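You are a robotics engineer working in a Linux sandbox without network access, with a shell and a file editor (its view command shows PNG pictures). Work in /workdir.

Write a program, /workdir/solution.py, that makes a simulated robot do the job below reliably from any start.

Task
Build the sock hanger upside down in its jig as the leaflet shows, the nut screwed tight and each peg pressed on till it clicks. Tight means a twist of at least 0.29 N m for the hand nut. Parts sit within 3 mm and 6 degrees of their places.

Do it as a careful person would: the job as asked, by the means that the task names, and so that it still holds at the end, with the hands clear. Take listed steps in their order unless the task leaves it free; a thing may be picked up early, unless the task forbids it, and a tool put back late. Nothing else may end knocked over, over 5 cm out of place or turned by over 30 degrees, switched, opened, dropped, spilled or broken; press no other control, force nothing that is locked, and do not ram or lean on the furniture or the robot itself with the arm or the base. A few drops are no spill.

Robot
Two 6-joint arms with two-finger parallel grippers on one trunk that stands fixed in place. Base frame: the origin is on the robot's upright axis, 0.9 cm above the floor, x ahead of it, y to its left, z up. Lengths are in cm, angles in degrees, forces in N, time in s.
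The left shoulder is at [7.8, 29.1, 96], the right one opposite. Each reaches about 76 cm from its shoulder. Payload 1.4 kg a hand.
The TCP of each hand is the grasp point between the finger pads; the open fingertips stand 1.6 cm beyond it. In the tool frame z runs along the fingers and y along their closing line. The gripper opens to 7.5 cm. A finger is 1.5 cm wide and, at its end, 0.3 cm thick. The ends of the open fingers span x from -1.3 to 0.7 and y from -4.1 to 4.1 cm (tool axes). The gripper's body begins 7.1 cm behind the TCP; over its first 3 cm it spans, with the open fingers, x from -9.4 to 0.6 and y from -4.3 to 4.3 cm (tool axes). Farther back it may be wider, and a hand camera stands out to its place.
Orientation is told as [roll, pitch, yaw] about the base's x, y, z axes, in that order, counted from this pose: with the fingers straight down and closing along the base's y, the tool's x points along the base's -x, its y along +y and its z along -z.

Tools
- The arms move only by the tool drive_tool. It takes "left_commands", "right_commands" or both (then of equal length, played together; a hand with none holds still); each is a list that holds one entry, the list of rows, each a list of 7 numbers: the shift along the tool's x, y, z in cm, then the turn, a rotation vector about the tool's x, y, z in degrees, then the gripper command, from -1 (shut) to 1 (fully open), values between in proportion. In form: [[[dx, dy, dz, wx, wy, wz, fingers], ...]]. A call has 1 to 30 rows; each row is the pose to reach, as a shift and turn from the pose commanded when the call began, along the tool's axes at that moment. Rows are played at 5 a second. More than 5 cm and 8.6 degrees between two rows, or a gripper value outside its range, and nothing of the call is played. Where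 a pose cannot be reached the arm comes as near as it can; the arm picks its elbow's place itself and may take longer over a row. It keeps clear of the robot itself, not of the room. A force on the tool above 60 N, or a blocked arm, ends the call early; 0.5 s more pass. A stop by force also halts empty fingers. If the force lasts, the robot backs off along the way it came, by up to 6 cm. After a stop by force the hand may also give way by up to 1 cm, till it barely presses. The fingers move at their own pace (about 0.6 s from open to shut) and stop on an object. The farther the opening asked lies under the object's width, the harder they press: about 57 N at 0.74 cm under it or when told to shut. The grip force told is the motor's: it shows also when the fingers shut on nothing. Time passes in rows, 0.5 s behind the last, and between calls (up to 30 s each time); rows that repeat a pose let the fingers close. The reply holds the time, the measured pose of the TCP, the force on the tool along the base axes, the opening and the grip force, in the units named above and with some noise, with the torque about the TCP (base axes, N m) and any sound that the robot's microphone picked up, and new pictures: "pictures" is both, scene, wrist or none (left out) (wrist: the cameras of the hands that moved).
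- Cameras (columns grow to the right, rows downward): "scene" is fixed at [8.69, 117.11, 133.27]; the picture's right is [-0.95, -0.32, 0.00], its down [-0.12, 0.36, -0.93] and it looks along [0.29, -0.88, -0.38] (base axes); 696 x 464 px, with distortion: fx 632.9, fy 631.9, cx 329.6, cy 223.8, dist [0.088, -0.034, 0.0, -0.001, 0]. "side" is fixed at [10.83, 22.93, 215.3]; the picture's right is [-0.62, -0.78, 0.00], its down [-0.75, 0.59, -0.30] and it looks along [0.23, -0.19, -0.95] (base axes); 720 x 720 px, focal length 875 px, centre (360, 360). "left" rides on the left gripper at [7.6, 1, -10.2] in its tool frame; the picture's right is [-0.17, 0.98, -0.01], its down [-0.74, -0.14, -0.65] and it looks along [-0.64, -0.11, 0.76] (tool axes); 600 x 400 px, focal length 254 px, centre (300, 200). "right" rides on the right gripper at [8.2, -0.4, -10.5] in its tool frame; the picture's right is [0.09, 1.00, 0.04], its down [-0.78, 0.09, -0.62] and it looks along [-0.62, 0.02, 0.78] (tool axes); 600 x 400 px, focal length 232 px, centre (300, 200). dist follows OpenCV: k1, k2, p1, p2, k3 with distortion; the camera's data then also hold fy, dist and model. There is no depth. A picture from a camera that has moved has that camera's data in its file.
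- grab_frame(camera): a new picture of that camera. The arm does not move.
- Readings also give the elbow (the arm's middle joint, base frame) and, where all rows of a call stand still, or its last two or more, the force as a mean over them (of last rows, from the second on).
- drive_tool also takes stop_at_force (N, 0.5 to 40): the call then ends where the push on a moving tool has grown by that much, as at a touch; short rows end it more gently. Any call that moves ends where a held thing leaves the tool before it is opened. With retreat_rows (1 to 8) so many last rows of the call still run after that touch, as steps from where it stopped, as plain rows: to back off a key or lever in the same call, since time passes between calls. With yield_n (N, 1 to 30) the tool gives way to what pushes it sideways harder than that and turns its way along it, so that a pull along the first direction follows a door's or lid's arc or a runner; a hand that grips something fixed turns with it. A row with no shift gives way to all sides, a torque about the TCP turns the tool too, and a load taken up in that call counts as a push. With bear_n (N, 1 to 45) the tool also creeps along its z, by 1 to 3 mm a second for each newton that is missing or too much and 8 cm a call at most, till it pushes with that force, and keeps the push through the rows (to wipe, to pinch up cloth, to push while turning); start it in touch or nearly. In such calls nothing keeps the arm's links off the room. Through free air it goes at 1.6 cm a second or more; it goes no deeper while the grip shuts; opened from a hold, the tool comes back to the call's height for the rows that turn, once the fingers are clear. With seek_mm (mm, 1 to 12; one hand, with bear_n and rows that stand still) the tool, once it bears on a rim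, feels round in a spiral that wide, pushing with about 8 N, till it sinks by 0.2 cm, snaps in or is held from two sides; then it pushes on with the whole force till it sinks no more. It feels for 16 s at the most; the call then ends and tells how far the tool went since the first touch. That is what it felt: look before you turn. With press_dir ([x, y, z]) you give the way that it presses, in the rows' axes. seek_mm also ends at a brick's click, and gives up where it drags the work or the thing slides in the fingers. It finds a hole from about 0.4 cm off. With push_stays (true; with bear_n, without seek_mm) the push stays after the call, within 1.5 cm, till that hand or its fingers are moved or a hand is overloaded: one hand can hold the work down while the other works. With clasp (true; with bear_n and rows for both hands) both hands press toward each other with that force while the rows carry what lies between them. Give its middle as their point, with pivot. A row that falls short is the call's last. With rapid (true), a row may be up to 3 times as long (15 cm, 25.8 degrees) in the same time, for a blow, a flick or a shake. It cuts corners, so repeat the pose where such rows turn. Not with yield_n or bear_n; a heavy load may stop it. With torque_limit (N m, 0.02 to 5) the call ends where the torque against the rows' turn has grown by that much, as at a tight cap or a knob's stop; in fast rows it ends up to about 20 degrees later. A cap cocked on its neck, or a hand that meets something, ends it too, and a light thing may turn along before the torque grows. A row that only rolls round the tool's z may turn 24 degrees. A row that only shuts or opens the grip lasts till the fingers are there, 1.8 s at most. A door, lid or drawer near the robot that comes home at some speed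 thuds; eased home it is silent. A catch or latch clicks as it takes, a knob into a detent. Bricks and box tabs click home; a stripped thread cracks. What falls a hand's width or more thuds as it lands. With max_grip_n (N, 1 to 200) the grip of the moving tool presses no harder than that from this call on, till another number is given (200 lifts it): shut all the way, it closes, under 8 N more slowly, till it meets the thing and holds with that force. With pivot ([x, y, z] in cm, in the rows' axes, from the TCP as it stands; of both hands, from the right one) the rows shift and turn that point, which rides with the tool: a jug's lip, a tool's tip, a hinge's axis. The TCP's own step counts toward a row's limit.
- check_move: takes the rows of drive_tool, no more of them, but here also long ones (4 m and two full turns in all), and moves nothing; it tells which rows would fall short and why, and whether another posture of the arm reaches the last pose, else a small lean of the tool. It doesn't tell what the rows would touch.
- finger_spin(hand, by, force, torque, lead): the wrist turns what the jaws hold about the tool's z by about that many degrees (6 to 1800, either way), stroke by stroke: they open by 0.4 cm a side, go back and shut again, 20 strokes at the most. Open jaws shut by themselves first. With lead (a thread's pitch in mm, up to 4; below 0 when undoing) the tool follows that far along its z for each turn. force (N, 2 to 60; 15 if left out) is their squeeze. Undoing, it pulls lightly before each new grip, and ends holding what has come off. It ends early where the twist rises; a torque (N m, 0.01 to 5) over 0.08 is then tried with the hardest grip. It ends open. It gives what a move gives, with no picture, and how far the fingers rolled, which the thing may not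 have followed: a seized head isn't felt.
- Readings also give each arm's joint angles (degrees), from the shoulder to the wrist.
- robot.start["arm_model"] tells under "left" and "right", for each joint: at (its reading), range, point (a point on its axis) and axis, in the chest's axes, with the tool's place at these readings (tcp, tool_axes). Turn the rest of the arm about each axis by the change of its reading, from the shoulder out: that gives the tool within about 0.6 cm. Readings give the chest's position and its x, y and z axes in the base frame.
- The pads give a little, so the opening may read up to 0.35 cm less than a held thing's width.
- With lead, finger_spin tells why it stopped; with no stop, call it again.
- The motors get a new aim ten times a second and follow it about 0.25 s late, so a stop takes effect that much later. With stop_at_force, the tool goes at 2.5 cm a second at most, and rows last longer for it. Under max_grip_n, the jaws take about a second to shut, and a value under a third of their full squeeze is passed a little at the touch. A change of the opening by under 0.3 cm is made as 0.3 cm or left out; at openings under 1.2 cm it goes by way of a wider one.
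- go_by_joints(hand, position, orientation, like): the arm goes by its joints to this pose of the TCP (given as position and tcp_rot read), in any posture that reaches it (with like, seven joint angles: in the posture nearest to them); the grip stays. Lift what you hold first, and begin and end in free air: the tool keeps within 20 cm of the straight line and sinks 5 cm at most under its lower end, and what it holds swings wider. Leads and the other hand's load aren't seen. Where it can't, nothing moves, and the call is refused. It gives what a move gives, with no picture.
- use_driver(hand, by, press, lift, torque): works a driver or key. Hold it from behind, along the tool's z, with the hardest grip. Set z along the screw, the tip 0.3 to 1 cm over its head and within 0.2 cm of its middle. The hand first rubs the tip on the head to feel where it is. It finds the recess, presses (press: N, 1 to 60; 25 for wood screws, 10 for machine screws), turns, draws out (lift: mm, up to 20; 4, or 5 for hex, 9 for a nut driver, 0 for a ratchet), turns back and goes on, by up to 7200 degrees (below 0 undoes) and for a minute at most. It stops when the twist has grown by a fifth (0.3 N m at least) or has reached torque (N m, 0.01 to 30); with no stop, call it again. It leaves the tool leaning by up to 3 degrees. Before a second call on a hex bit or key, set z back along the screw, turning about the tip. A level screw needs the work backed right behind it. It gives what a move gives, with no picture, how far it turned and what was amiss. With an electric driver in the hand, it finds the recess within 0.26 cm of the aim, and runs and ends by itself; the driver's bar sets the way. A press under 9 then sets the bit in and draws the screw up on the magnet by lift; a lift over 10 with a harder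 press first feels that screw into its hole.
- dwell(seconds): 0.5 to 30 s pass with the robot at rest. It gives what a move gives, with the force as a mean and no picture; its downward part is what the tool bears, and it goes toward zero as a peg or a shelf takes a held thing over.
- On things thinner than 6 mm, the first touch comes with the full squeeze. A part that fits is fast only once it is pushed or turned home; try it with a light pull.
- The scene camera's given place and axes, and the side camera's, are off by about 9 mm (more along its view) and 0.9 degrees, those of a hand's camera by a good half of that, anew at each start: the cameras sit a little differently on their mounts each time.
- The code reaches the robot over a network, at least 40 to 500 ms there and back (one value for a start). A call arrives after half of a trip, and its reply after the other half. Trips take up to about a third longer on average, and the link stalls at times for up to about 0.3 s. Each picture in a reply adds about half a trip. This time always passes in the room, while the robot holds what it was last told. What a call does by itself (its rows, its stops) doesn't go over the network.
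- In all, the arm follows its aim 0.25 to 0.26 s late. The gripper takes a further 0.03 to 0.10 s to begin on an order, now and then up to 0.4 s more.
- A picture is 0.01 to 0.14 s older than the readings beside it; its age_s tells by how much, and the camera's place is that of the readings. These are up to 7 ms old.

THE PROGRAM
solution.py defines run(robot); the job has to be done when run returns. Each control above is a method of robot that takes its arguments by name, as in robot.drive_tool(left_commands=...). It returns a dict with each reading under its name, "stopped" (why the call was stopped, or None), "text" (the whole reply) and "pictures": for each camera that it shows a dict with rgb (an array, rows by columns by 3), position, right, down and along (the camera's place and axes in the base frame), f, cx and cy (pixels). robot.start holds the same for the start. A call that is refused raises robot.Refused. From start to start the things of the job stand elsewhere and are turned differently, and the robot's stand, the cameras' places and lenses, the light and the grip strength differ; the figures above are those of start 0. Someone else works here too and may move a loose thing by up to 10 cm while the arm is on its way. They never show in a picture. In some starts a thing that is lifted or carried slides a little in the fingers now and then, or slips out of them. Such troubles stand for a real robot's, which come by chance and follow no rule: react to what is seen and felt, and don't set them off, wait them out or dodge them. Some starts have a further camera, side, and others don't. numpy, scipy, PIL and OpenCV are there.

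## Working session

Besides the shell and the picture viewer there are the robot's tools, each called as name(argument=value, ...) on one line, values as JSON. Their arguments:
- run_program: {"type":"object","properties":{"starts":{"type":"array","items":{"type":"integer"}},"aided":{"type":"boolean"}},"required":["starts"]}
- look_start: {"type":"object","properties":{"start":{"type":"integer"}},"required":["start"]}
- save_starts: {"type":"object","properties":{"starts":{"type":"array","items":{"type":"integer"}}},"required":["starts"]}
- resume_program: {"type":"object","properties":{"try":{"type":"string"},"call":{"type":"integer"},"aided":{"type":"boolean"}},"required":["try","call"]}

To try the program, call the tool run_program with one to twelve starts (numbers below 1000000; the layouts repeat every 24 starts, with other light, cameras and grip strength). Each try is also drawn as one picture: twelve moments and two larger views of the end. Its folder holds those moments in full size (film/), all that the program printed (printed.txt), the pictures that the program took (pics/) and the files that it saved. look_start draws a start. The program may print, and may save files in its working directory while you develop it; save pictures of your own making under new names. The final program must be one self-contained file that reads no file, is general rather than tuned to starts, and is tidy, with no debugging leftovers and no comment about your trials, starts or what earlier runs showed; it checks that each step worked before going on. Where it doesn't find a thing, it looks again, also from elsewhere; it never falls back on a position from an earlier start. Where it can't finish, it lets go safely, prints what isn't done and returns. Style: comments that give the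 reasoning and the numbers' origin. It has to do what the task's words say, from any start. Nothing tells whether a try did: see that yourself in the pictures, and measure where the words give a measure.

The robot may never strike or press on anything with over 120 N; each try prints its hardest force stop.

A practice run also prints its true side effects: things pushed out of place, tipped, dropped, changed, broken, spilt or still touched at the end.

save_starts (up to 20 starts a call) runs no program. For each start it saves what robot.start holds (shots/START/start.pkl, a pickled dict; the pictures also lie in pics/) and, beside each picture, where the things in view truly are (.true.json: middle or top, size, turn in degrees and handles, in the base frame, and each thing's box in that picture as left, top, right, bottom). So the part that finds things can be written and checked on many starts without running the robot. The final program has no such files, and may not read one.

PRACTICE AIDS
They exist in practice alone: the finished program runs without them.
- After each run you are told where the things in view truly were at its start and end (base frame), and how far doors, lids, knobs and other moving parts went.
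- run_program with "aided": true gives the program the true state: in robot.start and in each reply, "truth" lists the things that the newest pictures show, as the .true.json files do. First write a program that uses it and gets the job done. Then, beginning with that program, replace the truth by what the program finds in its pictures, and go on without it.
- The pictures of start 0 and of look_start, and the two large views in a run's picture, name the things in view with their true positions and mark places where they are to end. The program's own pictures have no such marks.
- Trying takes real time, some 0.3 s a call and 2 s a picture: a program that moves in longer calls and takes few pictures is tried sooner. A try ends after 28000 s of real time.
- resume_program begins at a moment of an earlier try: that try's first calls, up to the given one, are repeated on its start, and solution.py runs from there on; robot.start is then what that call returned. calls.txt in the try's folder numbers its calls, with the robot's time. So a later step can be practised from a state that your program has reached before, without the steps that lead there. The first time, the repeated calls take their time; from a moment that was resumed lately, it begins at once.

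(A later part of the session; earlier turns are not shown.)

```bash
cd /workdir && cat src/40_hand.py src/50_cell.py
```

```text
# ---------------------------------------------------------------------------
# A hand: its motion, its readings and the room that it takes up
# ---------------------------------------------------------------------------

class Setback(Exception):
    """A step did not work; the job looks again and tries anew."""


def tool_reading(reply, side):
    axes = Rotation.from_euler("xyz", reply[side + "_tcp_rot"], degrees=True).as_matrix()
    return pose(reply[side + "_position"], axes @ DOWN)


def finger_points():
    """Points on the +y finger, each with the room it wants: little at the tip, which the camera guides."""
    out = []
    for z in (1.58, 1.15, 0.6, 0.0, -0.6, -1.3, -2.2, -3.1, -4.0, -5.3, -6.3):
        far = np.interp(z, (-5.3, -4.0, -1.06, 1.58), (-9.4, -5.6, -2.93, -0.7))
        inner, outer = (np.interp(z, (-5.0, -1.06, 1.58), ys) for ys in ((0.33, 0.07, 0.0), (2.4, 0.75, 0.28)))
        room = np.interp(z, (-5.3, 0.0, 1.58), (0.7, 0.3, 0.22))
        out += [(x, y, z, room) for x in np.linspace(far, 0.55, 3 if z > 1 else 5 if z > -1 else 8) for y in (inner, outer)]
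    return np.array(out)


def body_points(camera):
    """The same for the gripper's body, its motor, and the camera on its rod; round parts count as balls."""
    palm = [(x, y, z, 0.8) for x in np.linspace(-9.4, 0.6, 8) for y in np.linspace(-4.3, 4.3, 7) for z in (-7.1, -9.3)]
    motor = [(x, y, z, 1.0) for z in range(-20, -9, 2) for x, y, _ in circle(3.0, 0, -4.4, sides=10)]
    middle = camera[:3, 3] - camera[:3, 2]
    cube = [(*(middle + camera[:3, :3] @ corner), 1.2) for corner in itertools.product((-1.2, 0, 1.2), repeat=3)]
    rod = [(x, middle[1], middle[2], 1.8) for x in np.linspace(0, middle[0], 6)]
    return np.array(palm + motor + cube + rod)


class Hand:
    OPEN = 7.5
    # Measured on the robot: a joint trails its command by about this much before friction lets it
    # move, downward and upward, and this is its stiffness in N cm per degree.
    LEAD = np.array([[-0.4, -1.8, -1.2, -1.4, -1.0, -0.95], [0.35, 1.35, 0.95, 1.2, 1.05, 0.9]])
    STIFFNESS = np.array([80, 80, 80, 10, 10, 10]) * 100 * RAD
    PULSE_GAIN = np.array([0.25, 0.5, 0.5, 0.38, 0.28, 0.38])  # the share of a one-row pulse, beyond the lead, that it follows
    PULSE_SCATTER = np.array([0.09, 0.25, 0.25, 0.14, 0.08, 0.1])
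    FINGER_POINTS = finger_points()

    def __init__(self, robot, side, estimator):
        self.robot, self.side, self.estimator = robot, side, estimator
        view = robot.start["pictures"][side]
        u, _, v = np.linalg.svd(np.transpose([view["right"], view["down"], view["along"]]))
        self.model = estimator.add_arm(side, inverse(tool_reading(robot.start, side)) @ pose(view["position"], u @ v))
        self.gains = white_balance(view["rgb"])
        self.fingers = Thing("fingers", fingers_at(self.OPEN), "dark", pose(), self.model, False)
        self.palm = Thing("palm", PALM, "dark", pose(), self.model, False)
        self.body = body_points(self.model.bracket)
        self.park = np.array([60 if side == "left" else -60, -12, 14, 80, 0, 0.0])  # folded, out to its side
        self.berth = Thing("berth", PALM, "dark", chain(side, self.park)[0], scales=False)
        self.friction, self.held, self.opening, self.strayed = self.LEAD.copy(), None, self.OPEN, False
        self.threshold = 1.2 * self.LEAD  # the pulse that just moves a joint
        self.read(robot.start)
        self.aim = self.model.joints.copy()

    @property
    def parked(self):
        return np.abs(self.model.links - self.park).max() < 8

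    @property
    def lead(self):
        return self.lead_at(self.model.joints)

    def lead_at(self, joints):
        """The shoulder's friction grows with its load, that is, with how far out the wrist stands."""
        reach = max(norm((chain(self.side, joints)[1][4] - MOUNT[self.side])[:2]), 22)
        return self.friction + np.outer((-0.042, 0.027), np.eye(6)[1]) * (reach - 40)

    def learn(self, moved, share):
        """Correct the leads by how far the joints trail that have just moved up (1) or down (-1)."""
        self.friction += share * np.clip(self.aim - self.model.joints - self.lead, -0.7, 0.7) * (moved == [[-1], [1]])
        self.friction = np.clip(self.friction, self.LEAD - 0.6, self.LEAD + 0.6)

    def read(self, reply):
        self.reply, self.gap = reply, reply[self.side + "_finger_gap"]
        self.estimator.arm_moved(self.model, solve_joints(self.side, tool_reading(reply, self.side)))
        self.fingers.shape = fingers_at(self.gap)
        log_call(self, reply)  #DBG

    def points(self, links, gap):
        """The tool's pose at these joint angles, points on the hand and forearm, and the room each wants."""
        tool, pivots, axes = chain(self.side, links)
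        finger = self.FINGER_POINTS + (0, gap / 2, 0, 0)
        local = np.vstack([finger, finger * (1, -1, 1, 1), self.body])
        balls = np.vstack([pivots[4], pivots[4] + 5 * axes[4], np.linspace(pivots[2], pivots[3], 5)])
        skin = (balls[:, None] + 4 * np.vstack([np.eye(3), -np.eye(3)])).reshape(-1, 3)
        points = apply(self.model.mount, np.vstack([apply(tool, local[:, :3]), skin]))
        return self.model.mount @ tool, points, np.append(local[:, 3], np.full(len(skin), 1.5))

    def play(self, aims, opening=None, picture=False, pace=1.0, **options):
        """Command a series of motor angles, in rows short enough for the robot."""
        self.opening = self.opening if opening is None else min(opening, self.OPEN)
        steps = []
        for last, aim in zip([self.aim, *aims], aims):
            for count in itertools.count(1):
                between = np.linspace(last, aim, count + 1)
                tools = [chain(self.side, joints)[0] for joints in between]
                moves = [inverse(a) @ b for a, b in zip(tools, tools[1:])]
                if all(norm(m[:3, 3]) < 4.7 * pace and np.trace(m) > 2 + 2 * math.cos(7.8 * pace * RAD) for m in moves):
                    break
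            steps += zip(between[1:], tools[1:])
        while steps:
            start, rows = inverse(chain(self.side, self.aim)[0]), []
            while steps and len(rows) < 30 and (not rows or norm(rows[-1][3:6]) < 100):
                self.aim, tool = steps.pop(0)
                move = start @ tool
                rows.append([float(value) for value in (*move[:3, 3], *turn_of(move[:3, :3]), 2 * self.opening / self.OPEN - 1)])
            if picture and not steps:
                options["pictures"] = "wrist"
            self.read(self.robot.drive_tool(**{self.side + "_commands": [rows]}, **options))
            if self.reply["stopped"] or "out of reach" in self.reply["text"]:
                self.aim, self.strayed = self.model.joints.copy(), True
                raise Setback(f"the {self.side} arm stopped: {self.reply['stopped'] or 'out of reach'}")

    def resync(self):
        """After a stop the commanded pose is unknown; an absolute move to where the hand is makes it known."""
        if self.strayed:
            self.aim, self.strayed = self.model.joints.copy(), False
            with contextlib.suppress(self.robot.Refused):
                self.read(self.robot.go_by_joints(hand=self.side, position=self.reply[self.side + "_position"],
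                                                  orientation=self.reply[self.side + "_tcp_rot"]))

    def follow(self, path, share=1.0, **options):
        """Take the joints along a path of true angles, leading each by what its friction holds back."""
        before = last = self.model.joints
        lead, aims = self.aim - before, []
        for links in path:
            joints = self.model.joints_for(links)
            step = joints - last
            # A joint that is to rest gets half its lead, so that the motors' noise doesn't shift it.
            lead, former = np.where(np.abs(step) > 0.05, share * np.where(step < 0, *self.lead_at(joints)), lead / 2), lead
            if not aims or np.abs(lead - former).max() > 1.5:
                aims.append(last + 0.8 * lead)
            aims.append(joints + lead)
            last = joints
        aims = list(np.clip(aims, JOINT_MIN, JOINT_MAX))
        final = np.abs(aims[-1] - aims[-2]).max()
        if final > 3:  # slow down at the end, or the arm would coast past
            aims.insert(-1, aims[-1] + (aims[-2] - aims[-1]) / final)
        self.play(aims, **options)
        went = self.model.joints - before
        log_lead(self, went, step)  #DBG
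        self.learn(np.sign(step) * (np.minimum(went * np.sign(step), np.abs(step)) > 0.25), 0.15)

    def move(self, tool, **options):
        """Move the tool straight to a pose."""
        start = self.model.pose
        shift, spin = tool[:3, 3] - start[:3, 3], turn_of(tool[:3, :3] @ start[:3, :3].T)
        count = int(max(norm(shift) / 2.5, norm(spin) / 7)) + 1
        self.follow([self.model.links_for(nudged(start, shift * k / count, spin * k / count))
                     for k in range(1, count + 1)], **options)

    def settle(self, tool, point=Z, within=0.07, tries=3):
        """Correct by the readings till a point of the tool is where the pose puts it; height counts half."""
        for _ in range(tries):
            if norm((apply(tool, point) - apply(self.model.pose, point)) * (1, 1, 0.5)) < within:
                break
            self.move(tool, share=0.9)

    def pulse(self, wanted):
        """Make small steps by a short pulse, which the joints follow only in part: that is finer than a steady command."""
        before, way = self.model.joints, ((wanted > 0).astype(int), np.arange(6))
        share = ramp(np.abs(wanted), 0.02, 0.06)
        self.play([before + share * self.threshold[way] + wanted / self.PULSE_GAIN, before + wanted + self.lead.mean(0)])
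        short = wanted - (self.model.joints - before)
        self.threshold[way] += share * np.clip(0.4 * short / self.PULSE_GAIN, -0.3, 0.3)
        self.threshold = self.LEAD * np.clip(self.threshold / self.LEAD, 0.6, 2.4)
        dbg('     pulse want', wanted, 'got', self.model.joints - before)  #DBG

    def lift(self, step):
        """Raise the hand a little by the shoulder alone; friction holds the other joints just where they are."""
        before = self.model.joints
        aim = before + self.lead.mean(0)
        aim[1] = before[1] + self.lead[0, 1] - step
        self.play([aim])
        self.learn(-np.eye(6)[1], 0.5)

    def line_up(self, point, target, within):
        """Bring a point of the tool to where the shoulder alone will let it down on the target."""
        for count in range(10):
            at = apply(self.model.pose, point)
            rates = jacobian(self.side, self.model.links, at)[:3]
            landing = np.eye(3)[:2] - np.outer(rates[:2, 1] / rates[2, 1], Z)
            miss, effects = landing @ (target - at), landing @ rates
            dbg('     line', -miss, 'air %.2f' % (at - target)[2])  #DBG
            options = []
            for pair in map(list, itertools.combinations((0, 2, 3, 4, 5), 2)):
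                wanted = np.zeros(6)
                wanted[pair] = np.linalg.lstsq(effects[:, pair], miss, rcond=0.03)[0]
                scatter = (self.PULSE_SCATTER * ramp(np.abs(wanted), 0.02, 0.06) + 0.3 * np.abs(wanted)) * norm(effects.T)
                options.append((norm(np.hstack([scatter, miss - effects @ wanted, 0.05 * wanted])), wanted))
            wanted = min(options, key=lambda option: option[0])[1]
            wanted /= max(1, norm(wanted))
            air = (at - target)[2] + min(rates[2] @ wanted, 0)
            if air < 0.1:
                self.lift((air - 0.3) / rates[2, 1])
            elif norm(miss) > within + 0.003 * count:
                self.pulse(wanted)
            else:
                break

    def shaken(self, aim, strength):
        """Rows that shake the wrist about a command: that frees its friction, so a part can centre itself."""
        return [aim + strength * self.LEAD[1] * (0, 0, 0, pitch, swivel, pitch) for pitch, swivel in
                ((1, 0), (-1, 1), (1, -1), (-1, 1), (0, -1), (0, 0))]

    def land(self, point, target):
        """Let a point of the tool down by the shoulder, till it bears on the target or has dropped past it."""
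        at = apply(self.model.pose, point)
        middle = self.model.joints + self.lead.mean(0)
        down = np.eye(6)[1] * (self.lead[1, 1] + ((target - at)[2] - 0.7) / jacobian(self.side, self.model.links, at)[2, 1])
        # The wrist leans against the landing, but by less than would move it in the air.
        brace = np.clip(self.push_offset(at, -Z * 2), 0.6 * self.lead[0], 0.6 * self.lead[1]) * (0, 0, 0, 1, 1, 1)
        self.play([middle + 0.5 * down, middle + down, middle + down + brace])
        for _ in range(3):  # where friction has held the shoulder back, go on for as long as the point sinks
            height = apply(self.model.pose, point)[2]
            if height > target[2] + 0.12:
                self.play([self.aim + 0.45 * np.eye(6)[1]])
            if apply(self.model.pose, point)[2] > height - 0.05 and height < target[2] + 0.35:
                break

    def sink(self, point, force, depth, strength):
        """Push a point of the tool straight down with a light force, shaking the wrist."""
        step = self.model.links_for(nudged(self.model.pose, -Z * depth)) - self.model.links
        lead = np.where(step < 0, *self.lead) * ramp(np.abs(step), 0, 0.2) * (0, 1, 1, 0.5, 0, 0)
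        aim = self.model.joints + step + lead + self.push_offset(apply(self.model.pose, point), -Z * force)
        self.play([aim] + self.shaken(aim, strength), picture=True)

    def push_offset(self, point, force):
        """How far beyond their angles the joints must be commanded to press with a force at a point."""
        return jacobian(self.side, self.model.links, point)[:3].T @ force / RAD / self.STIFFNESS

    def turn_till(self, path, torque):
        """Follow a path till it takes this torque; tells whether it did."""
        try:
            self.follow(path, torque_limit=torque)
        except Setback:
            if "torque" not in (self.reply["stopped"] or ""):
                raise
        return self.strayed

    def relax(self):
        """Command the joints to where they are, so that they push no more."""
        self.resync()
        with contextlib.suppress(Setback):
            self.play([self.model.joints + self.lead.mean(0)])
        self.resync()

    def rest(self):
        """A stop of the other arm sets this one's command to its readings too; so make it that already."""
        self.resync()
        if np.abs(self.aim - self.model.joints).max() > 0.3:
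            self.play([self.model.joints])

    def grip(self, opening, picture=False):
        self.play([self.aim] * 2, opening, picture)

    def picture(self):
        data = self.reply["pictures"].get(self.side) or self.robot.grab_frame(camera=self.side)["pictures"][self.side]
        picture = Picture(data, self.gains, self.model)
        picture.hidden = picture.mask([self.fingers, self.palm], 1.0, 3)
        return picture


# ---------------------------------------------------------------------------
# The workplace: what stands where, keeping that up to date, and moving in it
# ---------------------------------------------------------------------------

PARTS = ("arm", "disc", "nut", "peg")
CLASH = 100.0  # costs from here on mean too little room


def crowding(room):
    """The cost of passing a thing with this share of the wanted room."""
    return CLASH * (1.4 - room) if room < 0.4 else max(0.0, 1 / room**2 - 0.25)


class Workplace:
    def __init__(self, robot):
        self.estimator = Estimator()
        self.things = self.estimator.things
        self.hands = [Hand(robot, side, self.estimator) for side in ("left", "right")]
        self.shelf = Thing("shelf", SHELF, "dark", pose(), scales=False)
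        self.jig = self.hub = None

    @property
    def scale(self):
        return self.estimator.scale

    @property
    def table(self):
        return self.jig.position[2]

    def middle(self, thing):
        return apply(thing.pose, thing.shape.middle * self.scale)

    def cloud(self, part):
        return apply(part.pose, CLOUDS[part.kind] * self.scale)

    def other(self, hand):
        return self.hands[hand is self.hands[0]]

    def screens(self):
        """All that can hide a thing from a camera."""
        return self.things + [self.shelf] + [piece for hand in self.hands for piece in (hand.fingers, hand.palm)]

    def fit(self, hand, picture, thing, slack=np.zeros((6, 6)), guess=()):
        fit = self.estimator.fit(hand.model, picture, thing, self.screens(), slack, guess)
        log_fit(hand, picture, fit)  #DBG
        return fit

    def track(self, hand, picture, thing, scatter=3, support=0.6):
        """Fit a known thing and believe the fit if it is sound; tells whether it was."""
        fit = self.fit(hand, picture, thing)
        sound = fit.support > support and fit.outline > 50 and fit.shown > 0.2 and fit.surprise < 6
        if sound:
            self.estimator.believe(hand.model, fit, scatter)
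        return sound

    def look(self, hand, things):
        picture = hand.picture()
        return [self.track(hand, picture, thing) for thing in things]

    def calibrate(self, hand):
        """Find a camera's place on its bracket from the fingers, seen wide open and nearly shut."""
        picture = hand.picture()
        fits = [self.fit(hand, picture, hand.fingers, guess=picture.pose[:3, 2] * depth) for depth in np.arange(-1.5, 1.6, 0.5)]
        best = max(fits, key=lambda fit: fit.support)
        if best.support > 0.6:  # weak evidence first: it only brings the guess near enough for the filter to be linear
            self.estimator.believe(hand.model, best, 30)
        self.track(hand, picture, hand.fingers)
        hand.grip(2.0, picture=True)
        self.look(hand, [hand.fingers])

    def cost_at(self, hand, links, gap, obstacles, load=None, margin=0.0):
        """How tight a posture is among the obstacles; load is a part and its pose in the tool."""
        tool, points, room = hand.points(links, gap)
        if load is not None:
            cloud = apply(tool @ load[1], CLOUDS[load[0].kind] * self.scale)
            points, room = np.vstack([points, cloud]), np.append(room, np.full(len(cloud), 0.4))
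        cost = crowding(((points[:, 2] - self.table - margin) / room).min())
        for thing in obstacles:
            size = self.scale if thing.scales else 1.0
            extra = margin + {"leaflet": 1.5, "shelf": 2.3, "berth": 10.0}.get(thing.kind, 0.0)  # these are known less well
            local = apply(inverse(thing.pose), points) / size
            near = norm(local - thing.shape.middle) < thing.shape.radius + 2 * room + extra
            if near.any():
                gaps = thing.shape.distances(local[near], 4 + extra) * size - extra
                loose = thing.kind in PARTS and not thing.mounted
                # A loose part may be brushed, though not trodden on.
                cost += min(crowding((gaps / room[near]).min()), 7 - 40 * min(gaps.min(), 0) if loose else math.inf)
        return cost

    def obstacles(self, hand, but=None):
        return [thing for thing in self.things if thing.holder is None and thing is not but] + [
            self.shelf, self.other(hand).berth]

    def route(self, hand, goal, gap):
        """A path of joint angles from where the hand is to the goal: as low as is clear of everything."""
        obstacles, start = self.obstacles(hand), hand.model.links
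        load = hand.held and (hand.held, hand.held.frame)
        inside = JOINT_MIN + 3, JOINT_MAX - 3

        def cost(links, margin=0.0):
            return self.cost_at(hand, links, gap, obstacles, load, margin)

        def climb(links, height, drift):
            """Joint angles along a straight line up to a height above the table."""
            tool = chain(hand.side, links)[0]
            shift = turn(Z * links[0]) @ (*drift, max(0, self.table + height - tool[2, 3]))
            shares = np.linspace(0, 1, math.ceil(norm(shift) / 3.5) + 1)[1:]
            return [links] + [np.clip(solve_joints(hand.side, nudged(tool, shift * share)), *inside) for share in shares]

        ends = max(cost(start), cost(goal))
        least, path = 1.3 * CLASH, None
        for drift, height in itertools.product(((0, 0), (-5, 0), (5, 0), (0, 5), (0, -5)), (0, 9, 13, 16, 19, 23, 27)):
            up, down = climb(start, height, drift), climb(goal, height, drift)[::-1]
            count = int((np.abs(down[0] - up[-1]) / (2, 2, 3, 4, 5, 8)).max()) + 2
            # At speed the hand strays from its path by up to 2 cm.
            checks = itertools.chain((cost(links, 2.0 if count > 4 else 0.7) for links in np.linspace(up[-1], down[0], count)),
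                                     (cost(links) - ends for way in (up, down[::-1]) for a, b in zip(way, way[1:])
                                      for links in np.linspace(a, b, 4)[1:]))
            worst = 0.0
            for value in checks:
                worst = max(worst, value)
                if worst >= least:
                    break
            else:
                least, path = worst, up[1:] + down
                if worst < 0.01:
                    break
        if path is None:
            raise Setback(f"no clear way for the {hand.side} arm")
        return path

    def travel(self, hand, goal, opening=None, picture=False):
        """Take a hand to these joint angles, after the other one has made room."""
        other = self.other(hand)
        if goal is not hand.park and not other.parked:
            self.travel(other, other.park)
        if goal is not hand.park:
            other.rest()
        hand.resync()
        path = self.route(hand, goal, hand.gap if opening is None else max(opening, hand.gap))
        hand.follow(path or [goal], opening=opening, picture=picture)
```

```bash
cd /workdir && cat src/55_find.py
```

```text
# ---------------------------------------------------------------------------
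# Finding things. Colours, seen from above, say roughly where a thing may lie;
# only a fit of its edges makes it count as found.
# ---------------------------------------------------------------------------

KIT = {"teal": ("arm", 4), "orange": ("disc", 1), "dark": ("nut", 1),
       "yellow": ("peg", 4), "blue": ("peg", 4), "red": ("peg", 1)}
# How a part rests on a level top, with its middle over the origin. A peg's jaws hang 3 degrees below its socket.
RESTS = {"arm": pose(), "disc": pose(), "nut": pose(), "peg": pose((-PEG_LENGTH / 2, 0, PEG_RADIUS + 0.07), turn(Y * 93))}


def footprint(points, yaw, cell, rim):
    """A template of the points' hull, seen from above: it adds up to 1 inside, and to -1 on a rim around it."""
    half = int((norm(points[:, :2]).max() + rim) / cell) + 2
    inside = np.zeros((2 * half + 1,) * 2, np.uint8)
    cells = (points @ turn(Z * yaw).T)[:, :2] / cell + half
    cv2.fillConvexPoly(inside, cv2.convexHull(np.int32(cells * 8)), 1, shift=3)
    around = (ndimage.distance_transform_edt(inside == 0) <= rim / cell) & (inside == 0)
    return np.float32(inside / inside.sum() - around / max(around.sum(), 1))


def level_grid(middle, reach, cell):
    steps = np.arange(-reach, reach + cell / 2, cell)
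    return np.stack([*np.meshgrid(steps + middle[0], steps + middle[1]), np.zeros((len(steps),) * 2)], -1)


def seen_from_above(picture, image, points):
    """An image's values at a grid of points in the room; 0 outside the picture."""
    pixels, depth = picture.project(points)
    return cv2.remap(np.float32(image), np.float32(pixels), None, cv2.INTER_LINEAR) * (depth > 2)


def best_places(scores, grid, yaws, count, apart):
    """The highest peaks of a stack of score maps, one for each yaw: score, position and yaw."""
    top = scores.max(0)
    for _ in range(count):
        at = np.unravel_index(top.argmax(), top.shape)
        yield top[at], grid[at], yaws[scores[(slice(None), *at)].argmax()]
        top[norm(grid - grid[at]) < apart] = -np.inf


def leaflet_layers():
    """The leaflet shows as print higher up, and as paper that is paler than the table before and beside it."""
    def strip(z, y0, y1, ahead=0.0):
        x = z * math.tan(LEAFLET_LEAN * RAD) + ahead
        return box(x - 0.7, x + 0.7, y0, y1, z, z)[0]

    layers = [("print", strip(z, -20, 20), 0, 1) for z in (11, 16, 21)]
    for sign in (1, -1):
        layers.append(("white", strip(0, -21, 21, 1.4 * sign), 0, 2 * sign))
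        layers += [("white", strip(4, end * (21 - 0.5 * sign), end * (21 - 4 * sign)), 0, 0.6 * sign) for end in (1, -1)]
    return layers


class Finder(Workplace):
    def __init__(self, robot):
        super().__init__(robot)
        self.ground, self.eyes, self.last_seen = None, [], {}

    def recall(self, hand, picture):
        """Put an arm's model back to where a picture was taken."""
        self.estimator.arm_moved(hand.model, picture.joints)
        picture.pose = hand.model.camera

    def find_fixture(self, views, kind, material, layers, period, table):
        """Search all pictures at once. A layer is (material, points of a level outline, width of its rim, weight)."""
        grid, yaws = level_grid((45, 0), 80, 1.0), np.arange(0, period, 5)
        scores = np.zeros((len(yaws), *grid.shape[:2]))
        clear = [~(picture.hidden | picture.mask(self.things + [self.shelf], self.scale, 3)) for _, picture in views]
        votes = {look: [(2 * likeness(picture.rgb, look) - 1) * free for (_, picture), free in zip(views, clear)]
                 for look in {layer[0] for layer in layers}}
        for look, points, rim, weight in layers:
            level = grid + Z * (table + points[0, 2])
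            total, count = (sum(seen_from_above(picture, image, level) for (_, picture), image in zip(views, images))
                            for images in (votes[look], clear))
            evidence = np.float32(total / (count + 1))
            scores += [weight * cv2.filter2D(evidence, -1, footprint(points, yaw, 1.0, rim)) for yaw in yaws]
        if kind == "leaflet":  # it faces the robot and can't stand in the jig
            scores[np.abs(angle_gap(yaws[:, None, None], np.arctan2(grid[..., 1], grid[..., 0]) / RAD)) > 45] = -np.inf
            scores[:, norm((grid - self.jig.position)[..., :2]) < 18] = -np.inf
        found = []
        for _, position, yaw in best_places(scores, grid, yaws, 3, 5):
            thing = Thing(kind, SHAPES[kind], material, pose(position + Z * table, turn(Z * yaw)), scales=kind != "leaflet")
            slack = doubt((1.3, 1.3, 1.0 if kind == "jig" else 0.02), (0.05, 5 if kind == "leaflet" else 0.05, 3), turn(Z * yaw))
            worth = []
            for hand, picture in views:
                self.recall(hand, picture)
                fit = self.fit(hand, picture, thing, slack)
                worth.append(fit.support**2 * fit.outline)
            found.append((sum(worth), thing, worth))
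        _, thing, worth = max(found, key=lambda entry: entry[0])
        dbg("fixture", kind, [(round(f[0]), f[1].position, round(heading(f[1].pose[:3, 0]))) for f in found])  #DBG
        self.estimator.put(thing, slack, self.jig)
        # Weak evidence first, while the arms' errors are large; the leaflet's print is easily taken for its edge.
        for scatter, index in itertools.product((200, 60 if kind == "leaflet" else 15), np.argsort(worth)[::-1]):
            self.recall(*views[index])
            thing.trust += self.track(*views[index], thing, scatter, 0.45)
        if not thing.trust and kind != "leaflet":  # an unsure leaflet is still worth keeping clear of
            self.estimator.forget(thing)
            return None
        return thing

    def find_fixtures(self, views):
        """Find the jig with its hub, the pin board and the leaflet."""
        plate, top = SHAPES["jig"].corners[0][4:], circle(4, DECK)
        self.jig = self.find_fixture(views, "jig", "wood", [("wood", plate, 4, 1), ("white", top, 0, 0.5)], 90, TABLE_GUESS)
        if self.jig is None:
            raise Setback("the jig is not in sight")
        self.hub = Thing("hub", SHAPES["hub"], "white", self.jig.pose @ pose(Z * DECK * self.scale))
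        self.hub.mounted = True
        self.estimator.put(self.hub, doubt((0.08, 0.08, 0.03), (0.1, 0.1, 0.8)), self.jig)
        self.find_fixture(views, "board", "wood", [("wood", SHAPES["board"].corners[0][4:], 3, 1)], 90, self.table)
        self.find_fixture(views, "leaflet", "white", leaflet_layers(), 360, self.table)

    def heights(self, points, kinds=("jig", "board"), but=None):
        """The height above the table of what lies under each point, up to a part's thickness above the plates."""
        levels = np.arange(0.1, 2.6, 0.2) * self.scale
        probes = (points[:, None] * (1, 1, 0) + np.outer(self.table + levels, Z)).reshape(-1, 3)
        filled = np.zeros(len(probes), bool)
        for thing in self.things:
            if thing is not but and thing.holder is None and thing.kind in kinds:
                filled |= thing.shape.distances(apply(inverse(thing.pose), probes) / self.scale, 0.1) < 0
        return (filled.reshape(len(points), -1) * (levels + 0.1 * self.scale)).max(1)

    def resting(self, kind, position, yaw, but=None):
        """The pose of a part that lies there with its middle lowest, and its doubt, which is larger near a step."""
        frame = pose((*position[:2], self.table), turn(Z * yaw))
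        rest = pose(RESTS[kind][:3, 3] * self.scale, RESTS[kind][:3, :3])
        cloud = apply(rest, CLOUDS[kind] * self.scale)
        even = np.ptp(self.heights(apply(frame, cloud * (1.05, 1.2, 1)), ("jig", "board", *PARTS), but)) < 0.1
        lift, tilt = (0.03, 0.5) if even else (0.2, 3 if kind == "arm" else 7)
        spin = (12, max(tilt, 2), 7) if kind == "peg" else (tilt, tilt, 5)
        along = np.linspace(cloud[:, 0].min(), cloud[:, 0].max(), 21)
        under = np.minimum(self.heights(apply(frame, np.outer(along, X))), PLATE * self.scale)
        slopes = np.linspace(-0.3, 0.3, 31)
        middles = (under - np.outer(slopes, along)).max(1)
        propped = pose(Z * middles.min(), turn(-Y * math.atan(slopes[middles.argmin()]) / RAD))
        return frame @ propped @ rest, doubt((0.35, 0.35, lift), spin, frame[:3, :3])

    def other_ways(self, part):
        """Poses that look much like a part's own: the same way round, and end for end."""
        ends = [part.pose]
        if part.kind in ("arm", "peg"):
            middle = Z * PEG_LENGTH / 2 * self.scale if part.kind == "peg" else 0 * Z
            along = part.pose[:3, 2 if part.kind == "peg" else 0]
            aside = unit(np.cross(Z, along))
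            flip = turn(180 * np.cross(along, aside)) @ turn(aside * 6 * (part.kind == "peg"))
            ends.append(nudged(part.pose @ pose(middle), 0, turn_of(flip)) @ pose(-middle))
        return [[end @ pose(axes=turn(Z * roll)) for roll in ((0, 90) if part.kind == "peg" else (0,))] for end in ends]

    def try_ways(self, hand, picture, part, slack):
        """The best fit for each way round of a part."""
        others = [thing for thing in self.screens() if thing is not part]
        fits = []
        for frames in self.other_ways(part):
            twins = [Thing(part.kind, part.shape, part.material, frame) for frame in frames]
            for twin in twins:
                twin.tints = part.tints
            fits.append(max((self.estimator.fit(hand.model, picture, twin, others, slack) for twin in twins),
                            key=lambda fit: fit.merit))
        return fits

    def review(self, hand, picture, part):
        """Check a loose part against a picture: is it still there, and which way round? Tells whether it was seen."""
        middle = self.middle(part)
        if not picture.contains(middle):
            return False
        sharpness = min(picture.focal[0] / norm(middle - picture.pose[:3, 3]) / 10, 1.5)**2  # 1 at 10 pixels a cm
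        fits = self.try_ways(hand, picture, part, doubt((0.2, 0.2, 0.1), 5 if part.kind == "peg" else 2))
        weight = sharpness * min(fit.shown for fit in fits)**2
        support = max(fit.support for fit in fits)
        part.trust = min(part.trust + weight * np.interp(support, (0.35, 0.6, 0.8), (-3, 0, 1)), 2)
        dbg("      review", part.material, middle, "w %.2f" % weight, [(round(f.support, 2), round(f.merit, 2)) for f in fits], "trust %.1f bias %.2f" % (part.trust, part.bias))  #DBG
        if part.trust < 0:
            self.lose(part)
        if support < 0.6:
            return False
        part.bias = min(part.bias + weight * (fits[0].merit - fits[-1].merit), 0.3)
        best = fits[0] if part.bias >= 0 else fits[-1]
        if not np.allclose(best.start, part.pose) and (part.bias < 0 or weight > 0.4):
            self.enter(part, best.start)
        part.bias = abs(part.bias)
        self.estimator.loosen(part, doubt((0.05, 0.05, 0.01), 0.5))
        if self.track(hand, picture, part):
            return True
        self.enter(part, best.pose)  # it has been pushed a little
        return self.track(hand, picture, part)

    def lose(self, part):
        self.last_seen[part.material] = self.middle(part)
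        self.estimator.forget(part)

    def enter(self, part, frame):
        middle = apply(frame, part.shape.middle * self.scale)
        part.frame = frame
        yaw = heading(frame[:3, 2 if part.kind == "peg" else 0])
        self.estimator.put(part, self.resting(part.kind, middle, yaw, part)[1], self.jig)

    def discover(self, hand, picture, material):
        """Enter the parts of one colour that a picture shows and that aren't known yet."""
        kind = KIT[material][0]
        outline = apply(RESTS[kind], CLOUDS[kind]) * self.scale
        height = self.table + outline[:, 2].mean()
        like = likeness(picture.rgb, material)
        if material in ("yellow", "orange", "red"):  # on and near wood, only what is more vivid than the wood counts
            wood = self.jig.tints.get(hand.side, COLOURS["wood"][::2])
            hue, saturation, _ = hsv(picture.rgb)
            like *= ramp(np.abs(angle_gap(hue, wood[0])) / 50 + saturation - wood[1], 0.1, 0.25)
        blind = picture.hidden | picture.mask([self.shelf] + [t for t in self.things if t.kind == "leaflet"], self.scale, 3)
        known = picture.mask([thing for thing in self.things if thing.kind in PARTS], self.scale, 2)
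        count, labels, boxes, centres = cv2.connectedComponentsWithStats(np.uint8((like > 0.5) & ~blind & ~known))
        area = cv2.contourArea(cv2.convexHull(np.float32(outline[:, :2])))
        yaws = np.arange(0, 180, {"arm": 6, "peg": 12}.get(kind, 180))
        for label in range(1, count):
            centre = picture.on_level(centres[label], height)
            reach = norm(centre - picture.pose[:3, 3])
            share = boxes[label, cv2.CC_STAT_AREA] * (picture.project(centre)[1] / picture.focal[0])**2 / area
            if not 0.2 < share < 8 or reach > 55:
                continue
            grid = level_grid(centre, 2 * SHAPES[kind].radius + 3, 0.25)
            level = grid + Z * (height + min(self.heights(centre[None])[0], PLATE))
            blob = cv2.dilate(np.uint8(labels == label), np.ones((5, 5), np.uint8)) * like
            for _ in range(1 + int(share)):
                plan = seen_from_above(picture, blob * ~known, level)
                scores = np.array([cv2.filter2D(plan, -1, footprint(outline, yaw, 0.25, 0.5)) for yaw in yaws])
                places = [place for place in best_places(scores, grid, yaws, 2, 1.0) if place[0] > 0.2]
                part = next(filter(None, (self.prove(hand, picture, material, *place[1:]) for place in places)), None)
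                if part is None:
                    break
                known |= picture.mask([part], self.scale, 2)

    def prove(self, hand, picture, material, position, yaw):
        """Enter a part that is thought to lie there, if its edges bear that out."""
        kind = KIT[material][0]
        frame, slack = self.resting(kind, position, yaw)
        fit = max(self.try_ways(hand, picture, Thing(kind, SHAPES[kind], material, frame), slack), key=lambda fit: fit.merit)
        middle = apply(fit.pose, SHAPES[kind].middle * self.scale)
        dbg("      prove", material, middle, "sup %.2f shown %.2f out %.0f sur %.1f" % (fit.support, fit.shown, fit.outline, fit.surprise))  #DBG
        taken = any(thing.shape.distances(apply(inverse(thing.pose), middle[None]) / self.scale, 1)[0] < 0.25
                    for thing in self.things if thing.kind in PARTS)
        if fit.support < 0.72 or fit.shown < 0.6 or fit.surprise > 5 or taken:
            return None
        part = fit.thing
        self.estimator.put(part, slack, self.jig)
        self.estimator.believe(hand.model, fit, 3)
        self.review(hand, picture, part)
        return part

    def scan(self, hand, picture):
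        """Bring everything that a picture shows up to date; gives the loose parts that were seen again."""
        for thing in self.things:
            if thing.kind in ("jig", "board"):
                self.track(hand, picture, thing)
        seen = [part for part in self.loose() if self.review(hand, picture, part)]
        for material, (_, count) in KIT.items():
            if sum(t.material == material and (t.mounted or t in seen or t.holder is not None) for t in self.things) < count:
                self.discover(hand, picture, material)
        return seen

    def loose(self, material=None):
        return [thing for thing in self.things if thing.kind in PARTS and not thing.mounted
                and thing.holder is None and material in (None, thing.material)]

    def in_sight(self, eye, points):
        """Which points no fixture and no mounted part hides from an eye."""
        free = np.ones(len(points), bool)
        for thing in self.things + [self.shelf]:
            if thing.mounted or thing.kind not in PARTS:
                into, size = inverse(thing.pose), self.scale if thing.scales else 1.0
                free &= ~thing.shape.hides(apply(into, eye) / size, apply(into, points) / size)
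        return free

    def inspect(self, target):
        """Take a close picture of a place, from another side than the last times; gives the hand and the picture."""
        options = []
        around = target + circle(2.2, 0.3, sides=8)
        for hand, swivel, tilt, reach in itertools.product(self.hands, (0, -35, 35, -75, 75), (-12, 0, 15, 30), (20, 25, 32)):
            axes = tool_axes(heading(target - MOUNT[hand.side]) + swivel, tilt)
            # The place is to show a little above the picture's middle, clear of the fingers.
            tool = pose(target - axes @ apply(hand.model.camera_on_tool, turn(X * 18) @ Z * reach), axes)
            links, eye = hand.model.links_for(tool), apply(tool, hand.model.camera_on_tool[:3, 3])
            if joint_room(links) > 1:
                cost = reach / 8 + abs(swivel) / 80 + abs(tilt) / 40 + 8 * np.mean(~self.in_sight(eye, around))
                cost += sum(3 * ramp(norm(eye - old), 12, 0) for old in self.eyes[-12:]) + 0.4 * hand.parked
                options.append((cost, hand, links, eye))
        for _, hand, links, eye in sorted(options, key=lambda option: option[0]):
            if self.cost_at(hand, links, hand.OPEN, self.obstacles(hand), margin=1.5) < 0.5:
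                self.eyes.append(eye)
                self.travel(hand, links, hand.OPEN, picture=True)
                return hand, hand.picture()
        raise Setback("no camera can get near that place")

    def search(self, material, count):
        """Look over the table, beginning where such a part was last seen, till enough of them are known."""
        points = level_grid((45, 0), 80, 4).reshape(-1, 3) + Z * (self.table + 1.5)
        hull = cv2.convexHull(np.float32(self.ground))
        beyond = np.array([-cv2.pointPolygonTest(hull, (float(x), float(y)), True) for x, y, _ in points])
        order = norm(points - self.last_seen.get(material, self.jig.position)) + 3 * np.maximum(beyond, 0)
        left = (beyond < 18) & (self.heights(points) < 2)
        for _ in range(30):
            if len(self.loose(material)) >= count or not left.any():
                break
            target = points[left][order[left].argmin()]
            left &= norm(points - target) > 5
            with contextlib.suppress(Setback):
                hand, picture = self.inspect(target)
                self.scan(hand, picture)
                eye = picture.pose[:3, 3]
                shown = seen_from_above(picture, ~picture.hidden, points[None])[0] > 0.5
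                whole = [self.in_sight(eye, points + shift) for shift in circle(1.5, 0, sides=3)]
                left &= ~(shown & picture.contains(points, 25) & np.all(whole, 0) & (norm(points - eye) < 34))

    def gather(self, material, count):
        """Make sure of this many loose parts of a colour: where they are and which way round they lie."""
        for _ in range(2):
            self.search(material, count)
            for part, _ in itertools.product(self.loose(material), range(2)):
                if part in self.things and (part.trust < 1 or part.bias < {"arm": 0.04, "peg": 0.12}.get(part.kind, 0)):
                    with contextlib.suppress(Setback):
                        self.scan(*self.inspect(self.middle(part)))
            for part in sorted(self.loose(material), key=lambda part: -part.trust)[count:]:
                self.estimator.forget(part)  # more than the kit has

    def survey(self):
        """Calibrate the cameras, sweep them over the table from above the leaflet's height, and find everything."""
        views = []
        for hand in self.hands:
            self.calibrate(hand)
            hand.follow([hand.park], opening=hand.OPEN, picture=True)
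            views.append((hand, hand.picture()))
        for hand in self.hands:
            for outward, *others in ((45, 8, -8, 82), (0, 15, -22, 77), (-45, 15, -22, 77), (-55, 0, 3, 84), (-10, 0, 3, 84)):
                hand.follow([np.array([outward * np.sign(hand.park[0]), *others, 0, 0])], picture=True)
                views.append((hand, hand.picture()))
            hand.follow([hand.park])
        try:
            self.find_fixtures(views)
            for view in views:
                self.recall(*view)
                self.scan(*view)
        finally:
            for hand in self.hands:
                hand.read(hand.reply)
        self.mark_ground()
        return True

    def take_stock(self):
        for material, (_, count) in KIT.items():
            self.gather(material, count)
        self.mark_ground()
        dbg('STOCK', round(self.scale, 3), [(p.material, round(p.trust, 1), round(p.bias, 2)) for p in self.loose()]); checkpoint(self, 'stock')  #DBG
        return True

    def mark_ground(self):
        """The table is known to reach as far as things stand on it."""
        corners = [apply(thing.pose, thing.shape.corners[0] * self.scale) for thing in self.things if thing.trust >= 1]
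        self.ground = np.vstack([points[points[:, 2] < self.table + 3, :2] for points in corners])
```

```bash
cd /workdir && cat src/60_plan.py
```

```text
# ---------------------------------------------------------------------------
# Planning. The arms reach far only with the fingers leaning outward, and a
# lying peg has to end upright, so one grip often can't take a part to its
# seat. Then the part is laid on a free spot and gripped anew, by either hand.
# ---------------------------------------------------------------------------

PAD = np.array([(x, 0, z) for z in np.arange(-0.5, 1.6, 0.1) for x in np.arange(0.5, -0.7 + 0.845 * (z - 1.58), -0.1)])
PAD_LENGTH = 2.6  # of a finger, level, as far as it comes down beside a part
SPARE = 1.3  # the fingers open this much wider than a part
# A lying peg's level frame (x toward its jaws, z up) in its own, where x is the side that is up.
LYING = pose(axes=np.array([Z, -Y, X]).T)
ALL_ROUND = range(0, 360, 15)
# How the fingers may come down askew on a part: turned about the upright, and leaning sideways.
SKEWS = {kind: list(itertools.product(yaws, leans)) for kind, yaws, leans in (
    ("arm", range(-40, 41, 20), [0]), ("peg", range(-50, 51, 10), range(-30, 31, 15)), ("disc", ALL_ROUND, [0]), ("nut", ALL_ROUND, [0]))}


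class Grasp:
    """A tool pose in a part's frame, with the pads' patch between two heights centred on x.

    The pads turn the part till their closing line has only those of the part's axes in it that square names.
    """

    def __init__(self, x, low, high, yaw, tilt, width, cost, final=True, square=(1, 1, 0), frame=np.eye(4)):
        axes = tool_axes(yaw, tilt)
        pad = PAD @ axes.T
        lift = low - pad[:, 2].min() + 0.08
        middle = pad[pad[:, 2] + lift < high].mean(0)
        self.pinch, self.from_pinch = frame @ pose(X * x), pose((-middle[0], -middle[1], lift), axes)
        self.tool = self.pinch @ self.from_pinch
        self.width, self.final, self.square, self.along = width, final, square, yaw % 180 == 0
        self.cost = cost + 0.4 * ((tilt - 10) / 40)**2
        self.label = (x, low, yaw, tilt)  #DBG

    def askew(self, kind, yaw, lean):
        """For fingers that come down askew: the tool's pose, the part's width between them, and the added cost.

        A long part swings round as they shut. Of leaning fingers, the lower one is to stand on the floor.
        """
        span, cost = self.width, 0.0
        if kind in ("arm", "peg") and (yaw or lean):
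            span = (span + PAD_LENGTH * math.sin(abs(yaw) * RAD)) / math.cos(yaw * RAD)
            cost = (abs(yaw) / 12)**1.6 * (1 + (kind == "arm")) + abs(lean) / 4 if self.along else math.inf
        lift = max((span + SPARE + 0.6) / 2 * math.sin(abs(lean) * RAD) - 0.35, 0)
        return self.pinch @ pose(Z * lift, turn(Z * yaw) @ turn(X * lean)) @ self.from_pinch, span, cost


def grasps_for(kind):
    tilts = (-32, -24, -12, 0, 12, 24, 34, 44)
    if kind == "arm":
        body = [Grasp(x, 0.22, ARM_HEIGHT, yaw, tilt, 2 * ARM_HALF_WIDTH, cost + 0.3 * (yaw != 0), abs(x) < 3, Y)
                for x, cost in ((-2.4, 0), (0.6, 0.7), (-4.2, 1.5), (3.6, 1.5)) for yaw in (0, 180) for tilt in tilts]
        return body + [Grasp(ARM_STUDS["yellow"], ARM_HEIGHT + 0.15, ARM_HEIGHT + STUD_HEIGHT, yaw, tilt, 2 * STUD_RADIUS, 6, False)
                       for yaw in (-120, -90, -60, 60, 90, 120) for tilt in (20, 32, 44)]
    if kind == "peg":
        across = [Grasp(x, low, 0.6, yaw, tilt, 2 * PEG_RADIUS, cost, low < -0.3 and x > 2.5, frame=LYING)
                  for x, low, cost in ((2.85, -0.47, 0), (3.7, -0.42, 1.0), (0.8, -0.55, 2.0), (2.6, 0.15, 6.0))
                  for yaw in (0, 180) for tilt in tilts + (-38, 48)]
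        return across + [Grasp(PEG_LENGTH / 2, -0.32, 0.4, yaw + off, tilt, PEG_LENGTH, 3 + abs(off) / 5, False, (1, 1, 1), LYING)
                         for yaw in (90, -90) for off in (0, -15, 15) for tilt in (-20, 0, 20, 34, 44)]
    width, high = (2 * DISC_RADIUS, DISC_HEIGHT) if kind == "disc" else (2 * NUT_RADIUS, 1.3)
    return [Grasp(0, 0.2 if kind == "disc" else 0.3, high, 0, tilt, width, 0) for tilt in tilts]


GRASPS = {kind: grasps_for(kind) for kind in PARTS}


@functools.lru_cache
def approaches(kind):
    """The tool poses, widths and costs of Grasp.askew, as tables by skew and grasp."""
    table = [[grasp.askew(kind, *skew) for grasp in GRASPS[kind]] for skew in SKEWS[kind]]
    return [np.array([[entry[k] for entry in row] for row in table]) for k in range(3)]


def bearing(part):
    """The frame that a loose part's grasps refer to: its own, but a peg's roll is left out."""
    if part.kind != "peg":
        return part.pose
    along = part.pose[:3, 2]
    level = unit(np.cross(along, Z))
    return pose(part.position, np.array([np.cross(level, along), level, along]).T)


# One carry: a hand grips a part and takes it to the tool pose end, on a seat, or on the table if seat is None.
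Leg = collections.namedtuple("Leg", "cost hand part grasp skew end seat")


class Seat:
    """A part's place on the thing that carries it."""

    def __init__(self, base, frame):
        self.base, self.frame, self.part = base, frame, None
        self.fast = self.tried = False  # whether the part is home for good, and whether that has been tried

    def pose(self, scale):
        return self.base.pose @ pose(self.frame[:3, 3] * scale, self.frame[:3, :3])


class Planner:
    REGRIP = 4.0  # the cost of laying a part down on the way

    def __init__(self, place):
        self.place = place
        self.mistrust = collections.Counter()  # added costs of what has failed lately

    def free_table(self, things):
        """A map, in centimetres with the robot in its middle, of the room to these things and the known ground's rim."""
        free = np.zeros((240, 240), np.uint8)
        cv2.fillConvexPoly(free, cv2.convexHull(np.int32(self.place.ground + 120.5)), 1)
        free = cv2.dilate(free, np.ones((3, 3), np.uint8))
        for thing in things:
            for corners in thing.shape.corners:
                cv2.fillConvexPoly(free, cv2.convexHull(np.int32(apply(thing.pose, corners * self.place.scale)[:, :2] + 120.5)), 0)
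        return cv2.distanceTransform(free, cv2.DIST_L2, 5).T

    def spots(self, part):
        """Poses on the bare table, with their costs."""
        place = self.place
        free = self.free_table(thing for thing in place.things if thing is not part)
        rest = {"peg": turn(Y * 3) @ LYING[:3, :3].T}.get(part.kind, np.eye(3))
        grid = np.array(list(itertools.product(range(20, 70, 4), range(-68, 69, 4))))
        frames, costs = [], []
        for yaw in range(0, 360, 30):
            axes = turn(Z * yaw) @ rest
            points = CLOUDS[part.kind] * place.scale @ axes.T
            origins = grid - points[:, :2].mean(0)
            cells = np.int32(origins[:, None] + points[:, :2] + 120.5)
            for origin, room in zip(origins, free[cells[..., 0], cells[..., 1]].min(1)):
                if room > 1.9:
                    frames.append(pose((*origin, place.table - points[:, 2].min()), axes))
                    costs.append(4 / min(room, 7))
        return frames, costs

    def cost_of(self, hand, tool, gaps, obstacles, slack=2):
        """The cost of coming down on a pose from above with the first gap between the fingers, and of the others there."""
        worst = 0.0
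        for rise, gap in [(0, gap) for gap in gaps] + [(1.5, gaps[0]), (3.5, gaps[0])]:
            links = hand.model.links_for(nudged(tool, Z * rise))
            if joint_room(hand.model.joints_for(links)) < slack:
                return math.inf
            worst = max(worst, self.place.cost_at(hand, links, min(gap, hand.OPEN), obstacles))
            if worst >= CLASH:
                return math.inf
        return worst

    def spot_for(self, hand):
        """A pose of the tool that lays the held part on the table, however it sits in the fingers."""
        part = hand.held
        frames, costs = self.spots(part)
        grip = inverse(part.frame)
        if part.kind == "peg":  # any side of it may be up
            grip = pose(axes=turn(-Z * heading(-grip[:3, 2]))) @ grip
        tools = np.reshape(frames, (-1, 4, 4)) @ grip
        room = joint_room(hand.model.links_for(tools))
        order = np.argsort(costs + 6 / np.clip(room, 0.01, 25) + norm(tools[:, :3, 3] - part.position) / 40)[:40]
        totals = [self.cost_of(hand, tools[k], [hand.gap + SPARE], self.place.obstacles(hand)) + rank / 20 for rank, k in enumerate(order)]
        return tools[order[np.argmin(totals)]]

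    def roofed(self, part, ghosts):
        """Whether a part would catch on the hanger if it were lifted straight up."""
        place = self.place
        above = place.cloud(part) * (1, 1, 0) + Z * place.hub.position[2]
        return any(thing.shape.distances(apply(inverse(thing.pose), above) / place.scale, 1).min() < 0.3
                   for thing in (*place.things, *ghosts) if thing.mounted)

    def plan(self, part, seats, relays, ghosts=(), direct=True):
        """The first leg of the cheapest way to one of the seats, or None.

        Costs start as reach alone; the costly check for room is made only for what lies on the best way so far.
        """
        place, kind = self.place, part.kind
        grasps, skews = GRASPS[kind], SKEWS[kind]
        grips = list(itertools.product(place.hands, grasps))
        lying = nudged(bearing(part), Z * max(place.table - place.cloud(part)[:, 2].min(), 0))  # whatever the estimate's error
        goals = [(seat, seat.pose(place.scale) @ pose(axes=turn(Z * yaw))) for seat in seats for yaw in ((0,) if kind == "arm" else ALL_ROUND)]
        spots, spot_costs = self.spots(part) if relays else ([], [])
        # One row for each skew at the start, then for each goal, then for each spot; one column for each grip.
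        starts, spans, tolls = approaches(kind)
        ends = np.array([frame for _, frame in goals] + spots)[:, None] @ np.array([grasp.tool for grasp in grasps])
        tools = np.concatenate([lying @ starts, ends])
        is_start, is_goal, is_spot = np.split(np.arange(len(tools)), (len(skews), len(skews) + len(goals)))
        links = np.concatenate([hand.model.links_for(tools) for hand in place.hands], 1)
        room = joint_room(links)
        costs = np.where(room < 2, np.inf, 6 / np.clip(room, 2, 25) + 1.5 * ramp(np.abs(links[..., 4]), 45, 80))
        costs += [(grasp.cost + self.mistrust[hand, grasp]) / 2 for hand, grasp in grips]
        costs[is_start] += np.tile(tolls, 2) + 10 * self.roofed(part, ghosts)
        costs[is_goal] += [0 if grasp.final else np.inf for _, grasp in grips]
        costs[is_spot] += np.reshape(spot_costs, (-1, 1))
        unchecked, haste = np.ones(costs.shape, bool), 0.5
        for _ in range(2500):
            # The longer the search, the more it favours what it has checked already.
            way = self.cheapest(costs + unchecked * haste, is_start, is_goal, is_spot, direct)
            if way is None:
                return None
            fresh = [step for step in way if unchecked[step]]
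            if not fresh:
                (start, grip), (end, _) = way[:2]
                hand, grasp = grips[grip]
                total = sum(costs[step] for step in way) + self.REGRIP * (len(way) / 2 - 1)
                seat = goals[end - len(skews)][0] if len(way) == 2 else None
                return Leg(total, hand, part, grasp, skews[start], tools[end, grip % len(grasps)], seat)
            for row, grip in fresh:
                hand, grasp = grips[grip]
                span = spans[row, grip % len(grasps)] if row in is_start else grasp.width
                obstacles = place.obstacles(hand, part) + ([] if row in is_goal else list(ghosts))
                gaps = span * place.scale + SPARE, grasp.width * place.scale
                costs[row, grip] += self.cost_of(hand, tools[row, grip % len(grasps)], gaps, obstacles)
                unchecked[row, grip] = False
                if costs[row, grip] == math.inf:
                    break
            else:
                haste += 0.05
        return None

    def cheapest(self, costs, starts, goals, spots, direct):
        """The cheapest chain of (row, grip) pairs from a start to a goal, with up to three regrips."""
        grips = np.arange(costs.shape[1])
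        first, last = starts[costs[starts].argmin(0)], goals[costs[goals].argmin(0)]
        to_go, stages, best, way = costs[last, grips], [], math.inf, None
        for regrips in range(4 if len(spots) else 1):
            if regrips:
                onward = costs[spots] + to_go
                via = costs[spots] + onward.min(1)[:, None] + self.REGRIP
                to_go = via.min(0)
                stages.insert(0, (via.argmin(0), onward.argmin(1)))
            totals = costs[first, grips] + to_go
            if totals.min() < best and (regrips or direct):
                best, grip = totals.min(), totals.argmin()
                way = [(first[grip], grip)]
                for spot_of, grip_of in stages:
                    spot = spot_of[grip]
                    way += [(spots[spot], grip), (spots[spot], grip_of[spot])]
                    grip = grip_of[spot]
                way.append((last[grip], grip))
        return way

    def shifts_for(self, part, seats):
        """The ways along which a part could be slid, each with the cost of going on from where it ends."""
        place, lying, cloud = self.place, part.frame, self.place.cloud(part)
        ground, floor = self.free_table(()), cloud[:, 2].min() - place.table
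        for yaw in range(0, 360, 30):
            way = turn(Z * yaw)[:, 0]
            length = next((length for length in range(1, 8) if ground[tuple(np.int32(cloud.mean(0) + way * length + 120.5)[:2])] < 2
                           or place.heights(cloud + way * length, ("jig", "board", "leaflet", *PARTS), part).max() > floor + 0.5), 8) - 1
            if length > 2:
                part.frame = nudged(lying, way * length)
                leg, reach = self.plan(part, seats, True), min(norm(part.position - mount) for mount in MOUNT.values())
                part.frame = lying
                endwise = np.ptp(cloud @ way) / (2 * part.shape.radius)  # pushed so, a long part slips aside
                yield (leg.cost if leg else 45) / 3 + reach / 2 + 4 * endwise, yaw, way * length

    def stroke_for(self, part, seats):
        """A stroke of the shut fingertips that rakes a part in: a hand, the tool's pose at its start, and the shift.

        They needn't close level, so the tool may roll its camera aside and lean farther out. They come down
        behind the part if they reach that far, or else on its back.
        """
        place, options = self.place, []
        cloud, middle = place.cloud(part), place.middle(part)
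        for (onward, yaw, shift), hand, beyond in itertools.product(self.shifts_for(part, seats), place.hands, (4.2, 2.4, 0.5, -1.0)):
            way = unit(shift)
            spot = middle - way * beyond
            on_back = place.heights(spot[None], PARTS)[0] > 0
            if beyond < 0 and not on_back:
                continue
            floor = max(place.heights(spot[None], ("jig", "board", *PARTS))[0] + place.table, middle[2] - 0.3)
            for swivel, tilt, roll in itertools.product(range(-45, 46, 15), (0, 20, 35, 44, 50, 56, 62), range(-100, 101, 25)):
                axes = tool_axes(heading(spot - MOUNT[hand.side]) + swivel, tilt) @ turn(Z * roll)
                tool = pose((*spot[:2], floor) - min(SHUT_TIP @ axes.T, key=lambda corner: corner[2]), axes)
                room = joint_room(hand.model.links_for(np.array([tool, nudged(tool, shift)]))).min()
                if room > 0:
                    cost = onward + self.mistrust[part, yaw] + 5 * on_back + abs(beyond - 0.5) / 2 + tilt / 40 + 8 / np.clip(room, 2, 25)
                    options.append((cost, hand, tool, shift + way * 1.5 * (not on_back), yaw))
        best = math.inf, None
        for cost, hand, tool, shift, yaw in sorted(options, key=lambda option: option[0]):
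            for share in (0, 1, 0.5):
                if cost < best[0]:
                    cost += self.cost_of(hand, nudged(tool, shift * share + Z * 0.1), [0], place.obstacles(hand, part), 0) / 2
            if cost < best[0]:
                best = cost, hand, tool, shift, yaw
        if best[1] is None:
            return None
        self.mistrust[part, best[4]] += 1.5
        dbg("RAKE", part.material, middle, "cost %.1f" % best[0], best[1].side, "tip", apply(best[2], Z * 1.58) - middle, "shift", best[3], best[1].model.links_for(best[2]).round())  #DBG
        return best[1:4]
```

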